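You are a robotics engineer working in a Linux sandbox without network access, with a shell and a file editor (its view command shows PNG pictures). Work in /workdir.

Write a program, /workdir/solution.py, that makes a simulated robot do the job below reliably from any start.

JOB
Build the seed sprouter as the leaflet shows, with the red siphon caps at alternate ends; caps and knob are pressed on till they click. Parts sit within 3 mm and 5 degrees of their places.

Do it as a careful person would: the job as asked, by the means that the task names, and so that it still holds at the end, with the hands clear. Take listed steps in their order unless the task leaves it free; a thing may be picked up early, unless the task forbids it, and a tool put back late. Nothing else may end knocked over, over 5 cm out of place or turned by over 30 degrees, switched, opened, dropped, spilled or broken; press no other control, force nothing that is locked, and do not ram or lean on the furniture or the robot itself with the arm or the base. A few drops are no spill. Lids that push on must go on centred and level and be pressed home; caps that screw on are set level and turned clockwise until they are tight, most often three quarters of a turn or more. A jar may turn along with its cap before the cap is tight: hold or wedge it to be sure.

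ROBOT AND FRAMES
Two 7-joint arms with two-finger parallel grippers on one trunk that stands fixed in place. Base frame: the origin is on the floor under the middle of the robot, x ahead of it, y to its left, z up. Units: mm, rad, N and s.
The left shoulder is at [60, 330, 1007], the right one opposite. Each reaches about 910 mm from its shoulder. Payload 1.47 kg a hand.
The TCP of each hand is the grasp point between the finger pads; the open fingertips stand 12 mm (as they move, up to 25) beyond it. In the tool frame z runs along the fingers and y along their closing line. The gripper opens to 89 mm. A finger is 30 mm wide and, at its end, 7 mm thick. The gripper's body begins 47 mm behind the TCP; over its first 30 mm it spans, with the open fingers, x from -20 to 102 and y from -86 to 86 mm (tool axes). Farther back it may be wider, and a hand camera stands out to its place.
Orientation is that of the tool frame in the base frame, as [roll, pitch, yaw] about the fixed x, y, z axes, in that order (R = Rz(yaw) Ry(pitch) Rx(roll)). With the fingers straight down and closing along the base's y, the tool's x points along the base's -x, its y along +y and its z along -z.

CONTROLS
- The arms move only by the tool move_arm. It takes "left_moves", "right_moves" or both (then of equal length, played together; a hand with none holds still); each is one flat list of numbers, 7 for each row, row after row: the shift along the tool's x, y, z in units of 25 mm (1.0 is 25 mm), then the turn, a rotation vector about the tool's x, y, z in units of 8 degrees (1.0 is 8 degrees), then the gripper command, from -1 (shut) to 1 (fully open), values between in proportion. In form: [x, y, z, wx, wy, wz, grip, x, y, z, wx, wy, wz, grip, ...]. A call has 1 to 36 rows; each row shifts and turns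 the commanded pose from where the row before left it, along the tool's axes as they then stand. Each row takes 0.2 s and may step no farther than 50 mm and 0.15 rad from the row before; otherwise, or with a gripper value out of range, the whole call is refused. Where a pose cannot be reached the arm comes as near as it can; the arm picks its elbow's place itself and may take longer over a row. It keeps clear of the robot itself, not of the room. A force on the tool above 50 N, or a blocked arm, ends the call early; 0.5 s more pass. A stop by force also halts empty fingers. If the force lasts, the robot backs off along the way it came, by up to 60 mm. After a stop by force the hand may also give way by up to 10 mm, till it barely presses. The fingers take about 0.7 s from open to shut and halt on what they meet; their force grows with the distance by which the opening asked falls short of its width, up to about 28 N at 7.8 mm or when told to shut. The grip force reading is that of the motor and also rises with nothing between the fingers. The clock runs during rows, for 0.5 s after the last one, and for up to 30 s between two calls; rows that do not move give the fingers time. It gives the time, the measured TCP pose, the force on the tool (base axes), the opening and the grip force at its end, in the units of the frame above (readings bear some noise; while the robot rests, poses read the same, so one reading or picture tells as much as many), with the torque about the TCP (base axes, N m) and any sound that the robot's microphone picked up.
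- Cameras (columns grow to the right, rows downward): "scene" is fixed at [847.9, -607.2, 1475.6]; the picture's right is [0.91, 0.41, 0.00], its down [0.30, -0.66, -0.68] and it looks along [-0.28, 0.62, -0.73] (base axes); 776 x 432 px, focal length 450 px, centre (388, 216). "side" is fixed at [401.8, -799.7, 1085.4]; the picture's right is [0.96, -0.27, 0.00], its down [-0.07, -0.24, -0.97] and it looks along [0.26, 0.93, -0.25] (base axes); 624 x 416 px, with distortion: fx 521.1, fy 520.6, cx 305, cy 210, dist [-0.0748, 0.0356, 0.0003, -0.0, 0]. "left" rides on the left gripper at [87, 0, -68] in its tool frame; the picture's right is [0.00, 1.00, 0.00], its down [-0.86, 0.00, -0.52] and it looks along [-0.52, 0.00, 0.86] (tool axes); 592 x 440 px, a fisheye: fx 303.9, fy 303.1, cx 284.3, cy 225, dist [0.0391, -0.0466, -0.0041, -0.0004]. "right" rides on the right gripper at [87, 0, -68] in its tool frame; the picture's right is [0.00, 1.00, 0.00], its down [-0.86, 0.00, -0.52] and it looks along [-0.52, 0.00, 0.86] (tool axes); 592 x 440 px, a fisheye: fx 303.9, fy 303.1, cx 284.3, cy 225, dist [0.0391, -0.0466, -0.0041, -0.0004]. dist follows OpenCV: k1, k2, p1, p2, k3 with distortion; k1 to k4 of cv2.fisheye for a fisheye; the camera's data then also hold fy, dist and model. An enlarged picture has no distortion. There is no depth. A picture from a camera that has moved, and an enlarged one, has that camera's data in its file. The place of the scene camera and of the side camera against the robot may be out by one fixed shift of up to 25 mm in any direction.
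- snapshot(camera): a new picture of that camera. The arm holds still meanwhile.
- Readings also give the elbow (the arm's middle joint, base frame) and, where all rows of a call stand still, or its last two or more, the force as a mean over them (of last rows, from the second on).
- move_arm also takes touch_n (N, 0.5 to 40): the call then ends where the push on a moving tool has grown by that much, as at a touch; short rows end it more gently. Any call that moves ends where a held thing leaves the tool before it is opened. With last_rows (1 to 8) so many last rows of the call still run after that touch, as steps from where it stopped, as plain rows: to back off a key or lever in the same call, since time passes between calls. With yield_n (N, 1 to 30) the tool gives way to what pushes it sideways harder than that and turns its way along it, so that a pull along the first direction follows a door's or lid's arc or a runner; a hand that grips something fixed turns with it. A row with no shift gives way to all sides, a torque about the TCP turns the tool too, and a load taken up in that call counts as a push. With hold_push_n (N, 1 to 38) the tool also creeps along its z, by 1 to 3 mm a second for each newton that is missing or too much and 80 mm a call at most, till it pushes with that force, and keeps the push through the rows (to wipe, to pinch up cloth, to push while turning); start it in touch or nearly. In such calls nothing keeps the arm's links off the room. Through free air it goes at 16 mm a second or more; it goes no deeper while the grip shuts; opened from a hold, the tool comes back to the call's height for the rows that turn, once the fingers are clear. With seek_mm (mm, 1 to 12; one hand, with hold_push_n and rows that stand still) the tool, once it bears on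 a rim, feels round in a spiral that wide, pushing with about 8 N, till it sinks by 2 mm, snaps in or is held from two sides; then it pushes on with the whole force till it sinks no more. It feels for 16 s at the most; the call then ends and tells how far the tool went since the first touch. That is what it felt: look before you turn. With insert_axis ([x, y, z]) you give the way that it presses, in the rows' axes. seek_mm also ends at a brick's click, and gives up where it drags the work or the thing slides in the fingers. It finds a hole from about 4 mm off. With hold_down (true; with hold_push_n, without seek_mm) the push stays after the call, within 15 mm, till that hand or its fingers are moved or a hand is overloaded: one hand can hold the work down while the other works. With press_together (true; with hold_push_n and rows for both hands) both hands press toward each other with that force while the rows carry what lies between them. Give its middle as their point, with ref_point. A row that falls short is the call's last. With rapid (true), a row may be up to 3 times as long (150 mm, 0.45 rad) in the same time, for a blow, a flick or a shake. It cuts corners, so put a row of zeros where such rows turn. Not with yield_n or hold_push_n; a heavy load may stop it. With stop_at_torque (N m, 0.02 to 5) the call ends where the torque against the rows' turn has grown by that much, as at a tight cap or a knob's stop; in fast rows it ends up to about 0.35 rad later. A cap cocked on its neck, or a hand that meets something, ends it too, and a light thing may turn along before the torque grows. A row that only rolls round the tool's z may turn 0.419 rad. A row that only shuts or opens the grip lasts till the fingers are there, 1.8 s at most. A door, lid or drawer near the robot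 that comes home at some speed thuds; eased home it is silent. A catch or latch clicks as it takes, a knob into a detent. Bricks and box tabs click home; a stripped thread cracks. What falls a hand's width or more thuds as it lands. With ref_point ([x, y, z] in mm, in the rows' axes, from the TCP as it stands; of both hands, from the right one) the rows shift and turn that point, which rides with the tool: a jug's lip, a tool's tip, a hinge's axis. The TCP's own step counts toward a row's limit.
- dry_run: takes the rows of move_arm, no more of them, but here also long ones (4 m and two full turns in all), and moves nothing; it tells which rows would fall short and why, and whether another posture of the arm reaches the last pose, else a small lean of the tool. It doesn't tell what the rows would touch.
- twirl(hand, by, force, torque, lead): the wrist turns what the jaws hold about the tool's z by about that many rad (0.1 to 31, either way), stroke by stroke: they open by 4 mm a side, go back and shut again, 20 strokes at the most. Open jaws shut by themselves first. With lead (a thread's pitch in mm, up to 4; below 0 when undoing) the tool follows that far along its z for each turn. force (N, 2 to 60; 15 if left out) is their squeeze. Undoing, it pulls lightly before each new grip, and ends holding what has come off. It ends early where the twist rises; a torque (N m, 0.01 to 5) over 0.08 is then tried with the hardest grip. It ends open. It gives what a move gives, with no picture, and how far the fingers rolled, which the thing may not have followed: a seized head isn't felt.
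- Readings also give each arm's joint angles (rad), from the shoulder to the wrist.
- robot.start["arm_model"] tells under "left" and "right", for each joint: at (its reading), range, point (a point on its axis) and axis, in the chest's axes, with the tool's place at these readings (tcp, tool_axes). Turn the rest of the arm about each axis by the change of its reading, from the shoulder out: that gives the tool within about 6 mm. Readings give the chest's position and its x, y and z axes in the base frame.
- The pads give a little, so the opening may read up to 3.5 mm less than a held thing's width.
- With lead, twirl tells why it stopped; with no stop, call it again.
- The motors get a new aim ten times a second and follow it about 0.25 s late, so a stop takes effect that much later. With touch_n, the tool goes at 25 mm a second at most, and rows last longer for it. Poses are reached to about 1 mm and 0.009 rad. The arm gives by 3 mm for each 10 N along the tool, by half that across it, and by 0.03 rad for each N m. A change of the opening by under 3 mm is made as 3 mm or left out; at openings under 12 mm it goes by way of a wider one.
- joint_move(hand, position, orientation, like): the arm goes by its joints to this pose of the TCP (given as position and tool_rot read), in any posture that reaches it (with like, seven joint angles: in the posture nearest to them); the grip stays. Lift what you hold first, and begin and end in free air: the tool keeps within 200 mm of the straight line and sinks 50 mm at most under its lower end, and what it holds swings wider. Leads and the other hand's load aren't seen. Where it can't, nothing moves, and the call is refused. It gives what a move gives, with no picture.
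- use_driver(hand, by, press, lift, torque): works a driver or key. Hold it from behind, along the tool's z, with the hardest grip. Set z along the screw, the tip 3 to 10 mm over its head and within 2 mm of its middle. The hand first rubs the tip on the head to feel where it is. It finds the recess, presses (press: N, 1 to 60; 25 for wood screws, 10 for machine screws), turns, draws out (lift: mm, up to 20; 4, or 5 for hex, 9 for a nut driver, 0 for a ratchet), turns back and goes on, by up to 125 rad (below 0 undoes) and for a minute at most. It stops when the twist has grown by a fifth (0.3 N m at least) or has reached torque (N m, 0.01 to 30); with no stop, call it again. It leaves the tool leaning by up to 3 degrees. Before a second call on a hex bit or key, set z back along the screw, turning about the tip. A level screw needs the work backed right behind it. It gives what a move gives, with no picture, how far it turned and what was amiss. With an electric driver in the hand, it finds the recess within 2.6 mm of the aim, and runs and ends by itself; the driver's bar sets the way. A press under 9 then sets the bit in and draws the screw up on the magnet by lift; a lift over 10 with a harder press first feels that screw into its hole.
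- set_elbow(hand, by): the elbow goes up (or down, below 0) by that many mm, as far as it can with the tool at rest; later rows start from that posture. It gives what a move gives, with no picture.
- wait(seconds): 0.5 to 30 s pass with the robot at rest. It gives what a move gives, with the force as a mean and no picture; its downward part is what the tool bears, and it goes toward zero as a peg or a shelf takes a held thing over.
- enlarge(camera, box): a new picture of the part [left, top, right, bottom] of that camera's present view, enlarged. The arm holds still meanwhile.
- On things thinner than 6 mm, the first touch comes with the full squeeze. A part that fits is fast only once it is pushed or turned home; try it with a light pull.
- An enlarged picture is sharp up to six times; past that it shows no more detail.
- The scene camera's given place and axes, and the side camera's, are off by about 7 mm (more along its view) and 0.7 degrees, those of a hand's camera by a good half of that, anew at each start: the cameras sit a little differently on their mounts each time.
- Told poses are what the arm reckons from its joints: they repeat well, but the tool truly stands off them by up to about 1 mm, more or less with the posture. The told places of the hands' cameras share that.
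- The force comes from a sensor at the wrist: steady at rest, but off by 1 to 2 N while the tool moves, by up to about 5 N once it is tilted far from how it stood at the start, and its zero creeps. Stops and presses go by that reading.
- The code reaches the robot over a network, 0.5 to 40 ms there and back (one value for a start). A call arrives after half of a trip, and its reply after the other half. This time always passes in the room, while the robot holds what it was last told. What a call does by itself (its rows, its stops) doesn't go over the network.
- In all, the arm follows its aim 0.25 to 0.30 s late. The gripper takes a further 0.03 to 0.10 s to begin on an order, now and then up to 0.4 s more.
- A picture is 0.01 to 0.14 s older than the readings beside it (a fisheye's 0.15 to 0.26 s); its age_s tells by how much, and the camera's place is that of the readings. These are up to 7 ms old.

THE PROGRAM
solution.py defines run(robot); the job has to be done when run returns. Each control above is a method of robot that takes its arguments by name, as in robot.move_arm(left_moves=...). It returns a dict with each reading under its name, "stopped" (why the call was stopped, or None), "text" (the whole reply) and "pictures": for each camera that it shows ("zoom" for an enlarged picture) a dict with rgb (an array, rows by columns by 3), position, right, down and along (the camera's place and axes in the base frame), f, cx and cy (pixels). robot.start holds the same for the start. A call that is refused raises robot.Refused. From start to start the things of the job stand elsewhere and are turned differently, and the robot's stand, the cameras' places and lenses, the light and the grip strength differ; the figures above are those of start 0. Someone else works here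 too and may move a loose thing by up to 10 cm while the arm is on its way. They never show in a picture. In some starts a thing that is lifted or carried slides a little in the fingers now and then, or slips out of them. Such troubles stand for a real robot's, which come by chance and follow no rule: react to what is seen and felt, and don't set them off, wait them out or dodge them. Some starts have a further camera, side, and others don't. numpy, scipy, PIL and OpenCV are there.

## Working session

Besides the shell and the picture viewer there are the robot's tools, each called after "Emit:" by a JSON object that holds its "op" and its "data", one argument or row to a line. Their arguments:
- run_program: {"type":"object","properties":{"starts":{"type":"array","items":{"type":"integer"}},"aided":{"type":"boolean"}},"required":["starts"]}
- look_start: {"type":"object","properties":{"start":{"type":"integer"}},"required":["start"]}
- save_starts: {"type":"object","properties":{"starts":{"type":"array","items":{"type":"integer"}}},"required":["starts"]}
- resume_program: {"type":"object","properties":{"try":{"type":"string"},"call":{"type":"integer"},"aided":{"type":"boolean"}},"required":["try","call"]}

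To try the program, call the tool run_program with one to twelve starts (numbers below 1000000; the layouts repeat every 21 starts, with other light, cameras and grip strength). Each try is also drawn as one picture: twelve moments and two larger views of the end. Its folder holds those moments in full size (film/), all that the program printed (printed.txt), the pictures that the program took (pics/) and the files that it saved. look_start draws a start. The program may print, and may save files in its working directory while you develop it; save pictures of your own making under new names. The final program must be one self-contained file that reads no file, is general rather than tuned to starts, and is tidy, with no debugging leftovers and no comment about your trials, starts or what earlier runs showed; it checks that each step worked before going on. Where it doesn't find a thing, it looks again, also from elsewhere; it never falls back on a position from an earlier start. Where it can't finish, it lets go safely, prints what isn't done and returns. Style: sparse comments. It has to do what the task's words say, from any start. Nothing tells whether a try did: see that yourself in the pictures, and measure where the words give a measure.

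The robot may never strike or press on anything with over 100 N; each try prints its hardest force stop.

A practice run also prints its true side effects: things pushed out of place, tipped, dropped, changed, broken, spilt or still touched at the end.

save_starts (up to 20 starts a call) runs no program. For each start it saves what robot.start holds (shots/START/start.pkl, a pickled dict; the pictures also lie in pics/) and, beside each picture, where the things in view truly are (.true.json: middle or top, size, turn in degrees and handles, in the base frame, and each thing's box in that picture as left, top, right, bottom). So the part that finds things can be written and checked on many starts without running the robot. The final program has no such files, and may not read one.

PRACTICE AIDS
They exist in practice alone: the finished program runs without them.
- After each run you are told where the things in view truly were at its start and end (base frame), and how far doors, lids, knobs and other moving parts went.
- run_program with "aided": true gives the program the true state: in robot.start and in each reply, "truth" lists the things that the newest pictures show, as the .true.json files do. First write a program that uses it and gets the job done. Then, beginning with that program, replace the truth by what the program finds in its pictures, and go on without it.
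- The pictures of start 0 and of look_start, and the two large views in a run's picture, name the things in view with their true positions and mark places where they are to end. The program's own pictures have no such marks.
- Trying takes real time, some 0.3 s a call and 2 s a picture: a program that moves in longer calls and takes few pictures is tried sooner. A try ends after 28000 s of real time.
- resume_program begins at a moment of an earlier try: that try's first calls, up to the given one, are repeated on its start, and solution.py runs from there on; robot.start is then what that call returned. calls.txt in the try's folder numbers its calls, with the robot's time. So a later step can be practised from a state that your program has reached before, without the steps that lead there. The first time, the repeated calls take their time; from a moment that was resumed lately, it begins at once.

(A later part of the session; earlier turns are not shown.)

```bash
cd /workdir; cat dev/tracer.py; cat /tmp/v.py; cat dev/t.py
```

```text
# ---- development tracer ----
import pickle as _pickle, time as _time, traceback as _tb
DEG = np.array([1, 1, 1, 57.3, 57.3, 57.3])
_LOG = {"calls": [], "notes": [], "fits": []}


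def _fmt(a):
    if isinstance(a, np.ndarray):
        return "[" + " ".join("%.1f" % x for x in a.ravel()) + "]"
    if isinstance(a, (float, np.floating)):
        return "%.2f" % a
    if isinstance(a, dict):
        return "{" + ", ".join("%s: %s" % (k, _fmt(v)) for k, v in a.items()) + "}"
    if isinstance(a, (list, tuple)):
        return "(" + " ".join(map(_fmt, a)) + ")"
    return str(a)


def note(*a, view=None, fit=None, shape=None):
    line = "%d " % len(_LOG["calls"]) + " ".join(map(_fmt, a))
    if view is not None:
        line += " <%d>" % len(_LOG["fits"])
        _LOG["fits"].append(dict(call=view.picture.get("_call"), camera=view.camera, hand=view.hand, pose=fit.pose, balance=view.balance,
                                 shape=fit.shape.name, way=[w.start is fit.shape.start for w in fit.shape.kind.ways].index(True), line=line, edges=fit.edges, support=fit.support))
    _LOG["notes"].append(line)


class _Spy:
    def __init__(self, robot):
        self._robot, self.start, self.Refused = robot, robot.start, robot.Refused
        _LOG["start"] = robot.start

    def __getattr__(self, name):
        def call(**kw):
            try:
                reply = getattr(self._robot, name)(**kw)
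            except self.Refused as e:
                _LOG["calls"].append((name, kw, {"refused": str(e)}))
                note("REFUSED", str(e))
                raise
            kept = dict(reply)
            kept["pictures"] = {k: {**p, "rgb": cv2.imencode(".png", p["rgb"])[1]} for k, p in (reply.get("pictures") or {}).items()}
            for p in (reply.get("pictures") or {}).values():
                p["_call"] = len(_LOG["calls"])
            _LOG["calls"].append((name, kw, kept))
            return reply
        return call


_run = run


def run(robot):
    t0 = _time.process_time()
    try:
        _run(_Spy(robot))
    except SystemExit:
        print("enough")
    except Exception:
        note("CRASH", _tb.format_exc())
        print(_tb.format_exc()[-600:])
    print("calls", len(_LOG["calls"]), "pictures", sum(c[0] in ("snapshot", "enlarge") for c in _LOG["calls"]),
          "cpu %.0f" % (_time.process_time() - t0))
    open("notes.txt", "w").write("\n".join(_LOG["notes"]) + "\n")
    _pickle.dump(_LOG, open("log.pkl", "wb"))


def _resumed(robot, folder, call, done):
    "A job in the state of an earlier try; development only."
    L = _pickle.load(open(f"/workdir/runs/{folder}/log.pkl", "rb"))
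    now, robot.start = robot.start, L["start"]
    _LOG["start"] = L["start"]
    job = Job(robot)
    for arm in job.arms:
        arm.read(now)
        arm.aim, arm.opening = arm.tcp, min(arm.gap, OPEN) if arm.gap > 1 else 0
    job.done = [BASIN, *ORDER][:done]
    scene = job.scene
    scene.stack = [s for s in job.done if s in (BASIN, *STACKED)]
    scene.divided = bool(done) and job.done[-1] in (DIVIDER, CAP)
    truths = [t for c in L["calls"][:call] for t in c[2].get("truth", [])]
    basin = [t for t in truths if t["name"] == "drip basin"][-1]
    z = 756 + scene.stack_height()
    if done:
        top = [t for t in truths if abs(t.get("foot_top_z", [0])[0] - z) < 3 and np.hypot(*np.subtract(t["centre"], basin["centre"])[:2]) < 8
               and t["size"][0] > 100][-1]
        scene.top = flat(*top["centre"][:2], z, np.radians(top["yaw"]))
    firsts = {tuple(t["centre"]): t for c in L["calls"][:25] for t in c[2].get("truth", []) if t["name"] == "divider" and t["tilt"] < 5}
    scene.holders = [(flat(*t["centre"][:2], 760, np.radians(t["yaw"])), np.array([6.0, 38, 4])) for t in firsts.values()]
    return job
exec(open('/workdir/dev/t.py').read())
L=load(sys.argv[1]); ims=[]
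for i in map(int,sys.argv[2:]):
    ims.append(drawfit(L,i,500))
show(ims,3)
import pickle,glob,sys,os
for f in sorted(glob.glob('/workdir/dev/[a-h]_*.py')): exec(compile(open(f).read(),f,'exec'))
np.set_printoptions(precision=2,suppress=True,linewidth=170)
def draw(view,shape,T,fit=None,scale=1,img=None,gamma=0.7):
    im=(255*(view.rgb/255).clip(0,1)**gamma).astype('uint8') if img is None else img
    if scale!=1 and img is None: im=cv2.resize(im,None,fx=scale,fy=scale,interpolation=cv2.INTER_CUBIC)
    idx=edge_clues(view,shape,T,2,())[4]
    for i in idx:
        a,b=[(view.project(apply(T,p))+.5)*scale-.5 for p in (shape.start[i]*.75+shape.end[i]*.25,shape.start[i]*.25+shape.end[i]*.75)]
        cv2.line(im,tuple(np.int32(a*16)),tuple(np.int32(b*16)),(255,0,255),1,cv2.LINE_AA,4)
    return im
def show(ims,cols,size=None,out='/tmp/m.png'):
    if size: ims=[cv2.resize(i,(size,int(size*i.shape[0]/i.shape[1])),interpolation=cv2.INTER_AREA) for i in ims]
    h=max(i.shape[0] for i in ims); w=max(i.shape[1] for i in ims)
    W=np.zeros((h*((len(ims)+cols-1)//cols),w*cols,3),'uint8')
    for k,i in enumerate(ims): W[k//cols*h:k//cols*h+i.shape[0],k%cols*w:k%cols*w+i.shape[1]]=i
    cv2.imwrite(out,W[...,::-1])
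def things(L):
    T={(t['name'],tuple(t['centre'])):t for l in L for t in l[4]}
    return [t for k,t in sorted(T.items())]
def tpose(t): return flat(*t['centre'][:2],t['centre'][2]-t['size'][2]/2,np.radians(t['yaw']))
D=[1,1,1,57.3,57.3,57.3]
def rect(v,T,x0,x1,y0,y1,z,k=14,g=5):
    xs,ys=np.meshgrid(np.arange(x0,x1,1/k),np.arange(y1,y0,-1/k))
    im=v.sample(v.project(apply(T,np.dstack([xs,ys,xs*0+z]))))
    im=(255*(im/np.percentile(im,99.9)).clip(0,1)**.8).astype('uint8')
    for x in range(int(x0),int(x1)):
        if x%g==0: im[::4,int((x-x0)*k)]=(255,0,255)
    for y in range(int(y0)+1,int(y1)):
        if y%g==0: im[int((y1-y)*k),::4]=(255,0,255)
    return im
def fcal(L,h):
    l=[l for l in L if l[0]=='fingers' and l[1]==h][0]
    C=inv(l[2])@camera_pose(l[3]); v=View(l[3],C)
    f=Fit([v],FINGERS,np.eye(4),spread(8,8,.4,.4),(12,8,5,3,1.5,1))
    return inv(C)@inv(f.pose)@C
DEG=np.array(D)
def note(*a,**k): pass
SH={s.name:s for s in (BASIN,TRAY,TANK,LID,DIVIDER,CAP,KNOB)}
def load(run):
    return pickle.load(open(glob.glob(f'/workdir/runs/{run}/log.pkl')[0],'rb'))
def pic(L,call):
    p=dict(list(L['calls'][call][2]['pictures'].values())[0]); p['rgb']=cv2.imdecode(p['rgb'],1); return p
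def fitview(L,i):
    f=L['fits'][i]; return View(pic(L,f['call']),f['camera'],f['hand'],f.get('balance',bal(L,f['call']))),SH[f['shape']].ways[f.get('way',0)],f['pose']
def drawfit(L,i,size=500,crop=None):
    v,sh,T=fitview(L,i); im=draw(v,sh,T,scale=2)
    if crop:
        c=(v.project(apply(T,sh.middle))*2).astype(int); x,y=np.clip(c-crop,0,np.array(im.shape[1::-1])-2*crop); im=im[y:y+2*crop,x:x+2*crop]
    im=cv2.resize(im,(size,int(size*im.shape[0]/im.shape[1])),interpolation=cv2.INTER_AREA)
    cv2.putText(im,'%d %s'%(i,L['fits'][i]['line'][:34]),(4,14),0,.45,(255,255,0),1); return im

def bal(L,call):
    h=L['calls'][call][1]['camera']
    if ('bal',h) not in L:
        k=[i for i,c in enumerate(L['calls']) if c[0]=='snapshot' and c[1]['camera']==h][0]
        rgb=pic(L,k)['rgb'].reshape(-1,3)+1.
        grey = rgb[(rgb.max(1) < 1.35 * rgb.min(1)) & (rgb[:, 1] > np.median(rgb[:, 1])) & (rgb.max(1) < 250)]
        L['bal',h]=np.median(grey.mean(1, keepdims=True) / grey, 0)
    return L['bal',h]
NM={'drip basin':BASIN,'seed tray':TRAY,'water tank':TANK,'sprouter lid':LID,'divider':DIVIDER,'siphon cap':CAP,'lid knob':KNOB}
class Fake:
    def __init__(s,L): s.L,s.start,s.k=L,L['start'],0
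    def _p(s,key):
        s.k+=1; return {'pictures':{key:pic(s.L,s.k-1)}}
    def snapshot(s,camera): return s._p(camera)
    def enlarge(s,camera,box): return s._p('zoom')
def surveys(L):
    "arms, [(call, views, truth)]"
    r=Fake(L); arms={h:Arm(r,h) for h in('left','right')}; C=L['calls']
    def at(k,h):
        j=max(i for i in range(k) if C[i][0] in('move_arm','joint_move') and 'stopped' in C[i][2]); arms[h].read(C[j][2]); r.k=k
    for n in L['notes']:
        w=n.split()
        if len(w)>2 and w[1]=='fingers': at(int(w[0])-1,w[2]); arms[w[2]].calibrated=arms[w[2]].calibrate()
    out=[]; prev=0
    for n in L['notes']:
        w=n.split()
        if len(w)>2 and w[1]=='survey':
            V=[]; truth={}; eyes=[]
            for k in range(int(w[0])-1,prev-1,-1):
                if C[k][0]=='snapshot':
                    h=C[k][1]['camera']; at(k,h)
                    if arms[h].tcp[2,3]<985 or arms[h].gap<80: break
                    if any(np.linalg.norm(arms[h].tcp[:3,3]-e)<5 for e in eyes): continue
                    eyes.append(arms[h].tcp[:3,3]); V.append(arms[h].look())
                    for t in C[k][2].get('truth',[]): truth[t['name'],tuple(t['centre'])]=t
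            out.append((int(w[0]),V[::-1],list(truth.values()))); prev=int(w[0])
    return arms,out
```

```bash
cd /workdir; sed -n 378,492p runs/058_start218/notes.txt | cut -c1-250
```

```text
351 find_stack 0.48 [579.0 35.8 823.8]
351 fallen ()
351 survey [673.6 76.0 740.0] ((knob [566.0 -251.0 756.0] 0.78) (seed tray [805.0 436.0 756.0] 0.62) (divider [616.0 -63.0 758.0] 0.61) (lid [736.0 -99.0 758.0] 0.60) (water tank [590.0 429.0 756.0] 0.59) (siphon cap [635.0 -202.0 756.0] 0.53) (sipho
352 move left [380.0 330.1 1056.8] [-0.5 -0.4 1.4 -0.2 -0.2 -0.3] [0.6 0.5 0.2] 88.80  {}
353 move right [681.7 -99.0 879.4] [-0.3 -0.6 0.7 0.3 -0.0 0.2] [-0.5 -0.1 0.4] 88.80  {}
354 on lid 0.32
355 move right [561.8 -62.8 874.0] [-0.2 -0.5 0.9 0.0 -0.0 0.0] [-0.8 0.0 0.2] 88.80  {}
356 refit divider 1 0.83 30 [615.5 -63.3 756.0] [-0.2 0.6 -1.7 -1.2 0.0 -0.1] <57>
357 move right [379.8 -329.9 1056.8] [0.1 -0.2 0.7 0.2 -0.1 0.0] [-0.5 -0.4 0.4] 88.80  {}
358 move left [380.0 330.1 1056.8] [-0.4 -0.2 1.5 -0.3 -0.2 -0.3] [0.5 0.0 -0.3] 28.40  {}
359 move left [632.2 -90.9 831.5] [0.8 0.9 -0.3 -0.1 0.4 -0.2] [0.1 0.2 -0.1] 28.40  {}
360 sides 1.03 [45.0 33.4] 21.79
360 refit siphon cap 0 0.74 33 [633.7 -100.2 758.1] [-0.8 -1.5 2.0 -0.4 -0.1 0.1] <58>
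360 take siphon cap left 8.13 [634.2 -102.5 788.0]
361 move left [634.2 -102.5 818.0] [1.5 1.2 -0.6 -0.4 0.4 -0.2] [0.0 -0.1 -0.2] 28.40  {}
362 refit siphon cap 0 0.74 33 [633.8 -100.1 757.0] [0.1 0.1 -1.0 0.1 -0.0 0.1] <59>
363 move left [635.2 -100.7 816.1] [1.3 1.1 -0.4 -0.3 0.4 -0.2] [0.2 -0.3 -0.2] 28.40  {}
364 move left [635.2 -100.7 794.1] [0.9 1.0 -0.1 -0.3 0.3 -0.2] [0.1 -0.2 -0.4] 28.40  {touch_n: 6}
365 move left [635.2 -100.7 772.1] [1.4 0.6 0.2 -0.3 0.3 -0.2] [0.2 -0.2 0.6] 28.40 stopped in row 11 (left hand): the force on the tool changed by as muc {touch_n: 3}
365 felt -1.22 755.80 [0.2 -0.2 0.6]
365 refit siphon cap 0 0.71 33 [633.7 -99.6 756.3] [-0.1 0.4 -0.8 -0.1 -0.0 0.0] <60>
366 move left [634.4 -100.5 785.7] [0.8 0.7 -0.3 -0.3 0.2 -0.2] [0.4 0.0 -0.4] 28.40  {}
367 move left [634.4 -100.5 785.7] [1.6 1.3 -0.3 -0.3 0.2 -0.2] [0.1 0.1 -0.4] 15.70  {}
367 gripped 15.70 [0.1 0.1 -0.4] [0.2 0.7 -0.5 0.0 -0.0 0.0]
368 move left [634.4 -100.5 800.7] [1.2 0.9 -0.4 -0.3 0.2 -0.2] [0.1 -0.1 -0.5] 15.70  {}
369 move left [610.0 183.9 801.0] [-0.2 1.4 2.3 -0.3 0.1 -0.1] [0.0 0.1 -0.3] 15.70  {}
370 load siphon cap 0.59 31.33 33 15.70 [-0.1 -0.1 -0.2 -0.2 0.2 -0.0] <61>
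370 load siphon cap 0.60 32.58 33 15.70 [0.3 -0.1 -0.5 -0.2 0.3 -0.0] <62>
371 move left [610.9 184.7 801.0] [0.5 1.5 2.4 -0.3 0.2 -0.2] [0.2 0.0 -0.5] 15.70  {}
372 move left [610.9 184.7 776.1] [1.1 1.4 0.2 -0.3 0.2 -0.2] [0.0 -0.1 0.4] 15.70 stopped in row 9 (left hand): the force on the tool changed by as much {touch_n: 3.00}
372 put [608.9 185.0 756.5] [0.0 -0.1 0.4]
373 move left [610.9 184.7 786.3] [1.1 1.5 0.2 -0.3 0.2 -0.2] [0.0 0.1 -0.1] 28.10  {}
374 move left [610.9 184.7 821.3] [0.6 1.4 0.2 -0.3 0.2 -0.2] [0.4 0.1 -0.6] 28.10  {}
375 move left [380.0 330.1 1056.8] [0.2 -0.1 0.4 -0.2 0.0 0.1] [0.1 0.1 -0.3] 28.10  {}
376 move right [561.4 -63.3 872.3] [-0.2 -0.9 0.6 0.2 -0.0 -0.1] [-0.6 -0.2 0.4] 88.80  {}
377 refit divider 1 0.83 30 [615.2 -63.8 755.9] [-0.2 0.5 -0.1 -0.0 0.0 -0.1] <63>
378 move right [379.8 -329.9 1056.8] [0.2 -0.8 0.6 0.3 -0.1 0.2] [-0.1 -0.2 0.2] 88.80  {}
379 move left [682.6 -70.0 876.1] [1.4 0.6 -1.0 -0.6 0.0 -0.1] [0.8 0.1 -0.3] 88.80  {}
380 refit lid 0 0.73 94 [735.5 -99.3 756.7] [-0.4 0.2 -1.3 -0.5 0.8 -0.2] <64>
380 take lid left 24.15 [733.0 -97.7 793.7]
381 move left [682.6 -70.0 876.1] [1.3 0.6 -1.1 -0.6 0.0 -0.1] [0.7 0.1 -0.2] 23.50  {}
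382 move left [733.0 -97.7 823.7] [1.2 0.9 -1.2 -0.1 -0.0 -0.2] [0.9 0.0 -0.3] 23.50  {}
383 refit lid 0 0.76 66 [735.3 -99.4 756.5] [-0.1 0.3 -0.3 -0.0 -0.4 0.1] <65>
384 move left [732.6 -96.9 821.9] [1.0 1.3 -1.1 -0.4 0.1 -0.5] [0.3 -0.3 -0.3] 23.50  {}
385 move left [732.6 -96.9 799.9] [1.5 0.6 -1.2 -0.4 0.1 -0.5] [0.6 -0.2 -0.3] 23.50  {touch_n: 6}
386 move left [732.6 -96.9 780.6] [1.2 0.6 0.5 -0.4 0.1 -0.5] [0.7 0.2 1.0] 23.50 stopped in row 8 (left hand): the force on the tool changed by as much {touch_n: 3}
386 felt 0.82 757.29 [0.7 0.2 1.0]
387 move left [732.6 -96.9 794.0] [1.1 0.7 0.5 -0.4 0.1 -0.5] [0.7 0.0 -0.1] 8.10  {}
387 gripped 8.10 [0.7 0.0 -0.1] [0.4 -0.2 0.5 -0.4 0.2 -0.3]
388 move left [732.6 -96.9 809.0] [0.0 0.5 0.5 -0.4 0.1 -0.5] [0.9 0.1 -1.2] 8.10  {}
389 move left [687.1 288.3 808.6] [0.4 0.1 1.9 0.0 0.2 -0.2] [0.9 -0.1 -0.6] 0.00 stopped in row 7 (left hand): the held thing left the tool; the comman {}
389 TROUBLE the left hand was stopped on its way
390 move left [711.5 81.4 958.6] [0.2 0.2 2.0 0.0 0.2 -0.2] [1.0 -0.2 -0.6] 0.00  {}
391 move left [380.0 330.1 1056.8] [-0.7 1.6 2.8 -0.3 0.1 -0.3] [0.3 -0.1 -0.2] 0.00  {}
392 move right [522.6 -265.7 1028.9] [0.0 -0.5 0.9 0.2 -0.0 0.5] [-0.6 -0.1 0.1] 88.80  {}
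394 move right [622.1 -145.3 1028.9] [0.3 -0.3 -0.1 0.2 -0.0 0.5] [-0.5 0.0 0.2] 88.80  {}
396 move right [521.5 -5.7 1028.9] [1.3 -0.8 -0.6 0.2 -0.0 0.5] [-0.5 -0.1 0.3] 88.80  {}
398 move right [379.8 -329.9 1056.8] [0.1 -0.6 0.8 0.3 0.1 0.3] [-0.2 -0.2 0.2] 88.80  {}
399 move left [523.9 156.4 1030.4] [-1.1 1.4 2.0 -0.2 -0.0 -0.2] [0.6 -0.1 0.0] 88.80  {}
401 move left [633.4 276.9 1030.4] [-1.4 0.5 2.1 -0.1 -0.0 -0.2] [0.8 0.0 -0.6] 88.80  {}
403 move left [522.9 416.4 1030.4] [-1.9 1.2 2.6 -0.2 -0.0 -0.2] [0.6 0.1 -0.4] 88.80  {}
405 move left [632.4 526.9 1030.4] [-1.9 0.4 2.8 -0.2 -0.0 -0.2] [0.6 0.1 -0.6] 88.80  {}
406 find_stack 0.47 [578.8 35.7 823.5]
406 fallen ()
406 survey [673.6 76.0 740.0] ((knob [566.0 -251.0 756.0] 0.75) (lid [721.0 47.0 757.0] 0.62) (divider [616.0 -63.0 757.0] 0.60) (seed tray [805.0 435.0 756.0] 0.59) (water tank [590.0 428.0 756.0] 0.58) (siphon cap [635.0 -203.0 756.0] 0.53) (siphon
407 move left [666.6 47.4 878.7] [0.1 1.6 1.7 -0.4 0.2 -0.4] [0.5 -0.3 -0.4] 88.80  {}
408 on lid 0.40
409 move left [380.0 330.1 1056.8] [-1.2 2.5 3.2 -0.0 0.1 0.1] [0.4 -0.1 0.0] 88.80  {}
410 move right [561.5 -63.0 873.1] [0.6 -1.1 -0.2 0.2 -0.2 0.5] [-0.5 -0.3 0.3] 88.80  {}
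411 refit divider 1 0.83 30 [615.2 -63.9 755.9] [-0.4 0.8 -0.9 -0.7 -0.7 -0.1] <66>
412 move right [379.8 -329.9 1056.8] [-0.2 -0.4 1.3 0.6 -0.0 0.1] [-0.4 -0.4 0.0] 88.80  {}
413 move left [695.7 56.4 888.1] [1.6 2.0 2.1 0.0 0.3 -0.0] [0.5 -0.1 -0.3] 88.80  {}
414 refit lid 0 0.75 106 [720.2 47.4 756.6] [-0.2 0.3 -0.7 -1.9 0.3 -0.0] <67>
414 take lid left 8.56 [723.9 45.9 791.8]
415 move left [695.7 56.4 888.1] [1.6 2.0 1.9 0.0 0.3 -0.0] [0.5 -0.2 -0.2] 22.70  {}
416 move left [723.9 45.9 821.8] [1.5 1.5 2.2 -0.0 0.2 -0.1] [0.4 -0.2 -0.3] 22.70  {}
417 refit lid 0 0.74 99 [719.8 47.5 756.6] [-0.1 0.4 -0.0 0.2 0.1 0.1] <68>
418 move left [722.6 48.1 823.7] [1.7 1.9 1.5 0.2 0.2 -0.1] [0.7 0.1 -0.2] 22.70  {}
419 move left [722.6 48.1 801.7] [2.1 1.8 1.9 0.2 0.2 -0.1] [0.7 -0.1 -0.1] 22.70  {touch_n: 6}
420 move left [722.6 48.1 782.5] [2.6 2.0 0.3 0.2 0.0 -0.1] [0.3 0.1 0.4] 22.70 stopped in row 9 (left hand): the force on the tool changed by as much {touch_n: 3}
420 felt 0.37 756.93 [0.3 0.1 0.4]
421 move left [722.0 48.9 792.1] [2.3 1.3 0.5 -0.2 0.3 -0.1] [0.3 -0.1 0.4] 22.70  {}
422 move left [722.0 48.9 792.1] [2.3 1.3 0.4 -0.2 0.3 -0.1] [0.4 0.1 0.0] 8.10  {}
422 gripped 8.10 [0.4 0.1 0.0] [-0.3 -0.7 0.0 -0.4 0.2 -0.1]
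423 move left [722.0 48.9 807.1] [1.9 1.4 0.3 -0.2 0.4 -0.1] [0.2 -0.2 -0.8] 8.10  {}
424 move left [690.7 259.0 806.6] [-1.3 2.0 0.6 -0.5 -0.2 -0.1] [0.0 -0.3 -0.5] 8.10  {}
425 load lid 0.72 132.88 90 8.10 [-0.6 -0.1 -0.4 0.4 -0.5 0.0] <69>
425 load lid 0.72 136.44 90 8.10 [-0.6 -0.2 -0.5 0.4 -0.7 0.0] <70>
426 move left [690.5 261.5 806.6] [-1.6 2.9 0.8 -0.3 -0.3 -0.0] [0.1 -0.1 -0.6] 8.10  {}
427 move left [690.5 261.5 780.3] [-0.3 3.1 -0.1 -0.3 -0.3 -0.0] [0.1 -0.4 0.2] 8.10 stopped in row 10 (left hand): the force on the tool changed by as muc {touch_n: 3.00}
427 put [689.1 255.9 757.0] [0.1 -0.4 0.2]
428 move left [690.5 261.5 792.2] [-0.6 2.0 -0.1 -0.3 -0.3 -0.0] [0.1 -0.3 -0.1] 22.70  {}
429 move left [690.5 261.5 827.2] [-1.3 2.4 0.0 -0.4 -0.3 -0.0] [0.0 -0.2 -0.1] 22.70  {}
430 move left [380.0 330.1 1056.8] [-0.4 3.1 1.7 -0.2 0.1 -0.5] [0.4 -0.2 -0.2] 22.70  {}
431 move right [561.2 -63.9 872.2] [0.5 -2.7 -1.2 0.6 0.1 0.3] [-0.2 -0.6 0.1] 88.80  {}
432 refit divider 1 0.82 30 [615.1 -63.6 755.8] [0.3 -0.2 -0.0 0.0 0.0 -0.0] <71>
432 drag right [612.9 -59.8 785.8] [-0.1 0.1 -1.0] ([0.0 0.0 0.0] [6.7 -7.4 0.0] [13.5 -14.8 0.0] [20.2 -22.2 0.0] [26.9 -29.6 0.0])
433 move right [561.2 -63.9 872.2] [1.3 -3.8 -3.8 0.9 0.3 0.2] [-0.9 1.0 4.0] 2.70  {}
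434 move right [612.9 -59.8 810.8] [4.1 -8.7 1.1 1.9 -1.4 0.7] [0.2 -0.2 -1.4] 2.70 stopped in row 19 (right hand): the force on the tool passed its limit {}
434 TROUBLE the right hand was stopped on its way
435 move right [612.9 -59.8 872.6] [6.0 -7.4 -0.3 2.3 -1.3 0.7] [-0.2 -0.5 -0.7] 2.70  {}
436 move right [522.6 -265.7 1028.9] [-3.1 4.7 9.4 1.0 1.2 2.0] [-0.6 -0.2 -0.1] 88.80  {}
436 STRAYED
436 TROUBLE the right arm fell short
437 move right [522.6 -265.7 1028.9] [-0.0 -0.1 -0.1 0.3 0.1 -0.1] [-0.4 -0.6 0.1] 88.80  {}
439 move right [622.1 -145.3 1028.9] [0.5 -0.8 -0.5 0.3 0.1 -0.1] [-0.6 -0.3 -0.1] 88.80  {}
441 move right [521.5 -5.7 1028.9] [0.6 -0.4 -1.0 0.3 0.1 -0.1] [-0.5 -0.2 0.1] 88.80  {}
443 move right [379.8 -329.9 1056.8] [0.1 -0.1 -0.1 -0.0 0.0 0.0] [-0.2 -0.4 0.2] 88.80  {}
444 move left [523.9 156.4 1030.4] [-0.7 3.5 0.2 -0.2 -0.0 -0.1] [0.7 -0.2 -0.3] 88.80  {}
446 move left [633.4 276.9 1030.4] [-0.7 3.4 0.9 -0.2 -0.1 -0.2] [0.9 0.1 -0.5] 88.80  {}
448 move left [522.9 416.4 1030.4] [-1.0 3.1 1.4 -0.2 0.2 -0.1] [0.7 0.1 -0.6] 88.80  {}
450 move left [632.4 526.9 1030.4] [-1.0 2.9 2.1 -0.2 0.1 -0.1] [0.8 -0.1 -0.4] 88.80  {}
451 find_stack 0.19 [537.2 4.3 824.7]
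451 fallen ((0.13 [550.2 85.2 829.7]))
451 survey [673.6 76.0 740.0] ((knob [566.0 -251.0 756.0] 0.77) (lid [687.0 261.0 758.0] 0.62) (water tank [590.0 428.0 757.0] 0.58) (seed tray [681.0 -32.0 758.0] 0.58) (siphon cap [610.0 186.0 756.0] 0.54) (siphon cap [635.0 -202.0 756.0] 0.53) (kn
```

```bash
cd /workdir; grep -n -E "TROUBLE|DROP|take |RETRY|SLID|pressed|touch |check|find_stack|fallen|drag|STRAY" runs/058_start219/notes.txt | cut -c1-180 | head -70
```

```text
18:26 take drip basin left 0.15 [682.6 120.4 803.9]
40:43 take seed tray left 0.15 [598.0 219.8 802.4]
56:56 touch seed tray [0.6 -0.5 -0.1] [-0.8 0.1 -0.2]
57:56 pressed seed tray True [0.6 -0.5 -0.1] [-0.8 0.1 -0.2]
64:62 check seed tray 0.74 150 [1.0 -0.2 -0.2 0.0 -0.3 -0.0] <10>
69:66 take divider right 6.65 [730.0 -149.6 793.0]
78:74 DROP divider 6 [625.2 18.2 888.3]
81:76 TROUBLE dropped divider
91:92 find_stack 0.49 [577.8 100.2 792.6]
92:92 fallen ()
101:99 take divider left 1.55 [647.8 -24.3 799.2]
111:108 DROP divider 3 [638.2 -6.5 834.6]
114:110 TROUBLE dropped divider
125:127 find_stack 0.48 [577.6 100.4 792.0]
126:127 fallen ()
138:136 take siphon cap left 7.89 [588.7 -16.3 787.5]
164:156 take lid left 16.20 [734.0 -48.3 793.6]
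175:164 TROUBLE the left hand was stopped on its way
186:181 find_stack 0.49 [578.0 100.6 792.0]
187:181 fallen ()
197:189 take lid left 14.73 [727.1 -22.4 794.9]
221:208 drag left [638.8 -1.2 785.0] [0.0 0.0 -1.0] ([0.0 0.0 0.0] [10.0 0.0 0.0] [20.0 0.0 0.0])
231:217 take divider right 8.32 [679.9 3.8 783.9]
245:228 DROP divider 5 [658.2 4.0 866.0]
248:230 TROUBLE dropped divider
258:246 find_stack 0.50 [577.8 100.2 791.9]
259:246 fallen ()
266:251 drag left [648.6 -5.6 786.0] [0.1 -0.1 -1.0] ([0.0 0.0 0.0] [10.0 0.0 0.0] [20.0 0.1 0.0])
277:261 take divider right 8.40 [683.3 5.2 783.9]
302:283 SLID
313:292 touch divider [0.1 -0.3 3.6] [-1.0 0.2 0.7]
314:292 RETRY
320:296 SLID
328:303 touch divider [0.2 -0.1 7.4] [-0.2 0.3 -0.1]
329:303 RETRY
333:306 TROUBLE the stack is not where it was seen
348:327 find_stack 0.20 [705.0 112.9 790.7]
349:327 fallen ((0.39 [616.6 85.7 798.0]) (0.28 [610.6 123.7 804.5]))
359:334 take seed tray right 16.01 [711.8 45.2 805.9]
379:350 TROUBLE the divider is not where it was seen
390:367 find_stack 0.19 [738.7 -33.8 788.3]
391:367 fallen ((0.37 [616.2 84.1 801.0]) (0.46 [576.1 156.1 793.0]))
402:375 take seed tray left 31.54 [717.4 -6.3 806.5]
422:391 TROUBLE the divider is not where it was seen
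432:407 find_stack 0.24 [716.5 236.7 792.2]
433:407 fallen ((0.36 [616.2 84.5 800.1]) (0.31 [609.1 120.6 803.8]))
442:413 take seed tray left 7.88 [697.2 172.2 804.6]
461:428 TROUBLE the divider is not where it was seen
474:447 find_stack 0.24 [731.2 -30.7 789.3]
475:447 fallen ((0.38 [616.7 83.9 800.0]) (0.33 [615.0 116.2 809.9]))
486:455 take seed tray left 7.92 [697.3 3.3 805.0]
505:470 TROUBLE the divider is not where it was seen
```

```bash
cd /workdir; grep -n -E "TROUBLE|DROP|take |RETRY|SLID|pressed|touch |check|find_stack|fallen|drag|STRAY" runs/058_start221/notes.txt | cut -c1-180 | head -80
```

```text
22:29 take knob left 0.22 [566.7 -55.4 786.0]
43:45 take drip basin left 0.11 [648.8 177.5 804.3]
66:63 take seed tray left 0.09 [573.4 426.3 802.3]
85:79 touch seed tray [0.9 -0.0 0.3] [0.1 -0.3 0.2]
86:79 pressed seed tray True [0.9 -0.0 0.3] [0.1 -0.3 0.2]
93:85 check seed tray 0.58 162 [-0.8 -0.5 1.1 -0.1 -0.1 0.1] <15>
99:90 take divider right 8.00 [729.5 -94.9 793.1]
118:106 touch divider [0.7 0.5 -1.5] [0.2 0.1 0.3]
119:106 pressed divider True [0.7 0.5 -1.5] [0.2 0.1 0.3]
123:110 check divider 0.46 51 [-0.1 -2.2 -0.7 0.1 0.5 -0.4] <21>
127:112 take siphon cap right 0.20 [569.2 12.5 785.1]
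150:130 touch siphon cap [0.6 0.3 8.8] [-0.1 -0.1 0.6]
164:142 pressed siphon cap True [-0.3 0.0 -0.4] [-0.3 0.3 0.5]
168:146 check siphon cap 0.79 25 [-0.3 -0.4 0.4 0.1 0.0 0.0] <28>
175:151 take seed tray left 0.27 [693.7 417.0 803.2]
191:164 touch seed tray [-0.2 -0.3 -0.4] [0.5 -0.2 0.2]
192:164 pressed seed tray True [-0.2 -0.3 -0.4] [0.5 -0.2 0.2]
198:169 check seed tray 0.73 138 [-0.9 0.2 -0.7 -0.0 0.3 0.1] <34>
202:172 take divider right 7.97 [729.8 -140.3 793.7]
210:179 DROP divider 7 [572.5 -96.8 915.2]
213:181 TROUBLE dropped divider
223:197 find_stack 0.40 [577.9 -98.3 822.6]
224:197 fallen ((0.19 [584.3 -100.0 835.3]))
230:206 find_stack 0.41 [577.8 -98.2 823.3]
231:206 fallen ((0.21 [587.9 -100.1 836.3]))
244:217 take divider left 24.01 [722.3 -52.0 795.8]
254:225 DROP divider 3 [644.1 -74.8 921.0]
257:227 TROUBLE dropped divider
268:244 find_stack 0.40 [578.4 -97.6 823.7]
269:244 fallen ((0.16 [578.8 -100.6 836.4]))
275:253 find_stack 0.43 [578.5 -97.2 824.5]
276:253 fallen ((0.16 [579.3 -100.6 836.6]))
285:260 take divider right 0.24 [696.3 -60.0 791.6]
303:275 touch divider [0.5 0.6 30.1] [-0.2 -0.3 1.4]
304:275 RETRY
314:283 touch divider [0.1 0.3 30.1] [-0.6 0.0 1.3]
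315:283 RETRY
325:291 touch divider [0.3 0.2 30.7] [-0.3 -0.1 1.4]
326:291 RETRY
339:302 touch divider [0.6 -0.5 30.0] [-0.5 0.0 1.5]
340:302 RETRY
350:310 touch divider [0.0 0.3 30.2] [-0.3 0.1 1.3]
351:310 RETRY
363:320 touch divider [-0.1 -0.6 5.5] [0.0 0.0 1.7]
364:320 RETRY
366:321 TROUBLE the divider does not go home
379:341 find_stack 0.41 [578.8 -99.9 823.3]
380:341 fallen ((0.32 [577.0 -100.8 829.0]) (0.44 [580.0 -114.7 847.4]))
387:351 find_stack 0.42 [578.9 -99.4 824.1]
388:351 fallen ((0.33 [576.4 -97.6 831.3]) (0.43 [580.0 -115.1 846.9]))
395:357 take divider left 34.46 [589.7 -116.3 878.6]
406:366 TROUBLE the fingers missed the divider
417:384 find_stack 0.38 [579.1 -103.9 823.1]
418:384 fallen ((0.23 [584.7 -103.1 835.2]) (0.42 [580.7 -116.5 846.2]))
424:393 find_stack 0.40 [579.2 -103.4 824.1]
425:393 fallen ((0.24 [586.2 -103.2 835.2]) (0.40 [580.5 -116.7 846.6]))
434:400 take divider left 26.78 [595.1 -119.5 879.4]
445:409 TROUBLE the fingers missed the divider
456:426 find_stack 0.38 [579.7 -104.8 823.8]
457:426 fallen ((0.25 [584.5 -104.7 831.0]) (0.43 [581.0 -117.4 847.8]))
464:436 find_stack 0.41 [579.8 -104.0 824.8]
465:436 fallen ((0.29 [581.6 -102.7 831.6]) (0.44 [581.1 -117.8 847.3]))
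472:442 take divider left 35.49 [591.1 -119.7 878.6]
482:450 TROUBLE the fingers missed the divider
493:468 find_stack 0.40 [579.7 -107.3 822.4]
494:468 fallen ((0.26 [582.5 -105.4 830.1]) (0.42 [580.6 -119.6 847.5]))
500:477 find_stack 0.41 [579.8 -106.4 824.0]
501:477 fallen ((0.30 [583.0 -105.2 830.3]) (0.43 [580.8 -120.0 846.8]))
510:484 take divider left 11.84 [601.7 -122.2 881.0]
520:492 TROUBLE the fingers missed the divider
532:510 find_stack 0.38 [580.5 -110.2 823.1]
533:510 fallen ((0.23 [577.8 -107.0 831.0]) (0.45 [579.7 -123.2 846.9]))
539:519 find_stack 0.41 [580.1 -108.7 824.8]
540:519 fallen ((0.25 [581.9 -107.2 831.6]) (0.42 [579.9 -123.5 845.4]))
549:526 take divider left 23.79 [596.5 -124.4 877.0]
561:536 TROUBLE the fingers missed the divider
573:554 find_stack 0.39 [580.0 -111.9 823.8]
574:554 fallen ((0.22 [584.8 -110.2 831.3]) (0.44 [578.7 -125.4 847.1]))
580:563 find_stack 0.42 [580.3 -111.0 824.0]
581:563 fallen ((0.24 [585.5 -110.5 831.2]) (0.42 [578.8 -125.7 846.2]))
```

```bash
cd /workdir; sed -n 277,350p runs/058_start219/notes.txt | cut -c1-210
```

```text
261 take divider right 8.40 [683.3 5.2 783.9]
262 move right [637.5 -14.2 881.2] [-0.1 -1.0 0.9 0.2 0.0 0.1] [-0.3 1.2 0.3] 36.00  {}
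263 move right [683.3 5.2 813.9] [0.0 -1.0 0.2 0.2 -0.1 -0.2] [-0.2 1.3 0.3] 36.00  {}
264 refit divider 1 0.64 39 [660.9 -3.7 757.4] [0.1 -0.1 0.8 0.0 -0.0 0.1] <36>
265 move right [683.8 4.4 814.8] [0.3 -1.1 0.6 0.5 -0.2 -0.3] [-0.2 1.2 0.1] 36.00  {}
266 move right [683.8 4.4 792.8] [0.2 -1.2 0.8 0.5 -0.1 -0.3] [-0.1 0.9 0.3] 36.00  {touch_n: 6}
267 move right [683.8 4.4 774.8] [0.6 -1.2 0.0 0.4 -0.2 -0.3] [-0.2 0.7 1.2] 36.00 stopped in row 9 (right hand): the force on the tool changed by as muc {touch_n: 3}
268 move right [683.8 4.4 780.6] [1.0 -1.2 -2.3 0.4 -0.1 -0.3] [-1.0 0.6 3.3] 36.00  {}
269 move right [683.8 4.4 780.6] [2.1 -0.8 -3.1 0.3 0.0 -0.0] [-0.2 0.4 4.7] 24.00  {}
269 gripped 24.00 [-0.2 0.4 4.7] [1.5 0.2 1.0 0.1 0.1 0.2]
270 move right [683.8 4.4 795.6] [0.4 -1.1 0.0 0.3 -0.1 -0.0] [-0.4 1.0 0.0] 24.00  {}
271 load divider 0.61 42.56 33 24.00 [0.3 -0.3 -0.0 -0.4 0.1 -0.4] <37>
271 load divider 0.61 43.08 33 24.00 [0.5 -0.2 -0.3 -0.4 0.2 -0.4] <38>
272 move right [650.0 0.0 906.4] [-0.2 -0.5 0.7 -0.1 -0.1 -0.3] [-0.4 1.1 0.3] 24.00  {}
273 move left [602.6 62.6 942.3] [0.5 -0.5 -0.4 0.0 -0.2 -0.2] [0.3 -0.3 0.2] 18.80  {}
275 offered 0.61 52 [0.3 -0.2 -0.5 -0.0 0.8 0.5] <39>
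276 move left [602.1 45.1 923.5] [-0.2 -1.2 -0.2 0.3 -0.3 -0.1] [-0.2 -0.2 0.4] 18.80  {}
277 move left [602.8 44.8 924.0] [0.3 -0.7 0.2 0.1 -0.2 0.0] [-0.2 0.5 0.1] 18.80  {}
278 move left [602.2 45.4 924.0] [0.1 -0.8 0.2 -0.2 -0.1 0.1] [-0.4 0.5 0.4] 18.80  {}
279 move left [602.6 31.0 910.2] [-0.2 -0.8 -0.3 -0.2 -0.1 0.1] [-0.2 0.5 0.3] 18.80  {touch_n: 5}
280 move left [602.6 31.0 910.2] [-0.1 -0.7 -0.4 0.1 -0.3 -0.1] [0.5 -0.3 0.7] 2.80  {}
281 move right [650.0 0.0 906.4] [-0.2 -0.5 1.1 -0.2 -0.1 -0.3] [-0.4 0.8 0.4] 35.60  {}
282 move right [650.0 -35.4 941.7] [0.3 -0.2 0.5 0.1 -0.2 0.0] [-0.7 0.8 0.2] 35.60  {}
283 load divider 0.54 44.92 47 2.80 [0.5 -0.1 0.4 0.0 0.4 0.0] <40>
283 load divider 0.54 47.79 47 2.80 [0.4 -0.1 0.6 0.0 0.3 0.0] <41>
283 SLID
284 move right [379.9 -330.0 1057.1] [-0.3 0.2 1.0 0.0 0.0 -0.0] [-0.5 1.0 0.3] 35.60  {}
285 unwind right [0.5 0.2 -0.2 0.1 0.0 -0.0] [0.0 0.0 0.0 0.0 0.0 0.0 0.0] None
286 move left [559.5 100.1 884.3] [-0.4 -1.4 -0.1 0.1 -0.0 -0.0] [-0.5 0.3 0.0] 2.80  {}
287 stack seed tray 0.79 148 [578.0 100.1 791.4] [-0.2 -0.2 -0.2 0.2 0.1 0.0] <42>
288 load divider 0.46 46.57 51 2.80 [0.4 -0.1 0.4 -0.1 0.8 0.1] <43>
288 load divider 0.51 53.56 51 2.80 [0.3 0.0 1.4 -0.1 -1.4 0.0] <44>
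289 move left [559.5 99.9 884.4] [-0.6 -1.0 -0.1 0.2 0.0 0.0] [-0.7 0.7 -0.3] 2.80  {}
290 move left [560.1 98.8 884.3] [-0.9 -0.8 -0.1 -0.1 -0.3 0.1] [-0.7 0.7 -0.4] 2.80  {}
291 move left [560.1 98.8 870.3] [-0.5 -0.7 0.1 -0.1 -0.3 0.1] [-0.6 0.4 0.1] 2.80  {touch_n: 5}
292 move left [560.1 98.8 829.3] [-0.4 -0.8 0.0 0.2 0.0 0.1] [-1.0 0.2 0.7] 2.80 stopped in row 24 (left hand): the force on the tool changed by as muc {touch_n: 4}
292 touch divider [0.1 -0.3 3.6] [-1.0 0.2 0.7]
292 RETRY
293 move left [560.1 98.8 884.4] [-0.7 -1.0 0.2 0.2 0.0 0.1] [-0.3 0.1 -0.3] 2.80  {}
294 move left [559.5 99.9 884.4] [-0.9 -1.4 0.5 -0.1 -0.0 0.0] [-0.3 0.7 -0.7] 2.80  {}
295 stack seed tray 0.73 148 [576.6 100.4 791.4] [0.3 1.4 -0.0 0.2 0.1 -0.1] <45>
296 load divider 0.49 50.44 50 2.80 [-0.1 0.1 0.1 0.2 0.1 -0.1] <46>
296 load divider 0.54 52.98 51 2.80 [1.4 -0.0 -1.1 0.3 -9.5 0.0] <47>
296 SLID
297 move left [553.8 100.2 882.9] [-0.4 -1.0 0.1 -0.1 -0.4 -0.1] [-0.4 0.6 0.1] 2.80  {}
298 move left [554.3 99.2 883.0] [-0.6 -0.5 0.3 0.2 -0.4 -0.1] [-0.8 0.4 -0.4] 2.80  {}
299 move left [554.3 99.2 869.0] [-1.2 -0.7 0.2 0.2 -0.5 -0.1] [-0.3 0.9 -0.1] 2.80  {touch_n: 5}
300 move left [555.0 99.5 869.3] [-1.3 -1.4 0.6 0.2 -0.1 0.3] [-0.4 0.5 0.1] 2.80  {}
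301 move left [555.0 98.8 869.6] [-0.9 -0.8 0.7 -0.1 0.0 0.1] [-0.2 0.6 -0.5] 2.80  {}
302 move left [554.6 99.4 869.7] [-1.3 -0.4 -0.2 0.1 0.0 0.0] [-0.6 0.5 -0.3] 2.80  {}
303 move left [554.6 99.4 828.7] [-0.6 -0.7 -0.1 0.2 -0.1 0.0] [-0.2 0.3 -0.1] 2.80 stopped in row 22 (left hand): the force on the tool changed by as muc {touch_n: 4}
303 touch divider [0.2 -0.1 7.4] [-0.2 0.3 -0.1]
303 RETRY
304 move left [554.6 99.4 882.9] [-0.7 -0.6 -0.6 0.1 -0.1 0.0] [-0.1 0.7 -0.6] 2.80  {}
305 move left [553.8 100.2 882.9] [-0.3 -1.1 -0.3 0.2 -0.1 -0.1] [-0.2 0.3 -0.2] 2.80  {}
306 stack seed tray 0.33 146 [570.9 101.4 792.8] [1.0 5.7 1.4 -0.2 0.1 -0.0] <48>
306 TROUBLE the stack is not where it was seen
307 move left [553.8 100.2 922.9] [-0.3 -1.1 -0.8 0.2 -0.1 -0.1] [0.3 0.5 -1.1] 2.80  {}
308 move left [698.5 152.0 817.4] [-1.1 1.2 -0.3 -0.4 -0.3 0.0] [-0.9 0.2 -0.2] 2.80  {}
309 move left [698.5 152.0 775.1] [-1.1 0.7 -0.2 -0.4 -0.3 0.0] [-0.4 0.5 0.8] 2.80 stopped in row 4 (left hand): the force on the tool changed by as much {touch_n: 3.00}
310 move left [698.5 152.0 812.6] [-1.1 0.8 -0.2 -0.4 -0.3 0.0] [-0.4 0.5 0.3] 14.80  {}
311 move left [698.5 152.0 847.6] [-0.7 0.4 -0.7 -0.4 -0.3 0.0] [-0.3 0.3 -0.2] 14.80  {}
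312 move left [380.1 330.0 1057.1] [0.2 -0.9 -1.3 0.2 -0.3 0.1] [-0.4 0.5 0.1] 14.80  {}
313 move right [528.6 -221.5 1025.0] [-0.1 0.0 -0.3 0.3 -0.0 -0.1] [-0.5 1.5 0.3] 88.80  {}
315 move right [628.7 -101.6 1025.0] [0.2 -0.1 -0.3 0.3 0.1 -0.1] [-0.5 1.0 0.5] 88.80  {}
317 move right [379.9 -330.0 1057.1] [-0.1 -0.3 -0.0 -0.0 0.2 -0.1] [-0.3 1.3 0.1] 88.80  {}
318 move left [523.6 39.2 1025.8] [0.5 -0.6 -0.8 0.0 -0.4 -0.2] [0.3 1.1 -0.3] 88.80  {}
320 move left [523.7 199.2 1025.8] [-0.1 -0.7 -1.1 0.0 -0.4 -0.2] [0.2 1.0 -0.4] 88.80  {}
322 move left [633.8 319.1 1025.8] [0.3 -1.2 -0.7 -0.0 -0.3 -0.1] [0.0 0.7 0.2] 88.80  {}
324 move left [523.9 459.2 1025.8] [0.5 -0.7 -1.1 -0.1 -0.3 -0.0] [0.0 1.2 -0.1] 88.80  {}
326 move left [633.9 569.1 1025.8] [1.1 -0.6 -1.2 -0.1 -0.3 -0.0] [0.5 0.7 0.2] 88.80  {}
327 find_stack 0.20 [705.0 112.9 790.7]
327 fallen ((0.39 [616.6 85.7 798.0]) (0.28 [610.6 123.7 804.5]))
327 survey [673.6 119.3 740.4] ((knob [641.0 -160.0 757.0] 0.70) (lid [591.0 339.0 757.0] 0.62) (seed tray [739.0 287.0 756.0] 0.61) (seed tray [706.0 112.0 756.0] 0.56) (siphon cap [560.0 -78.0 758.0] 0.54) (d
```

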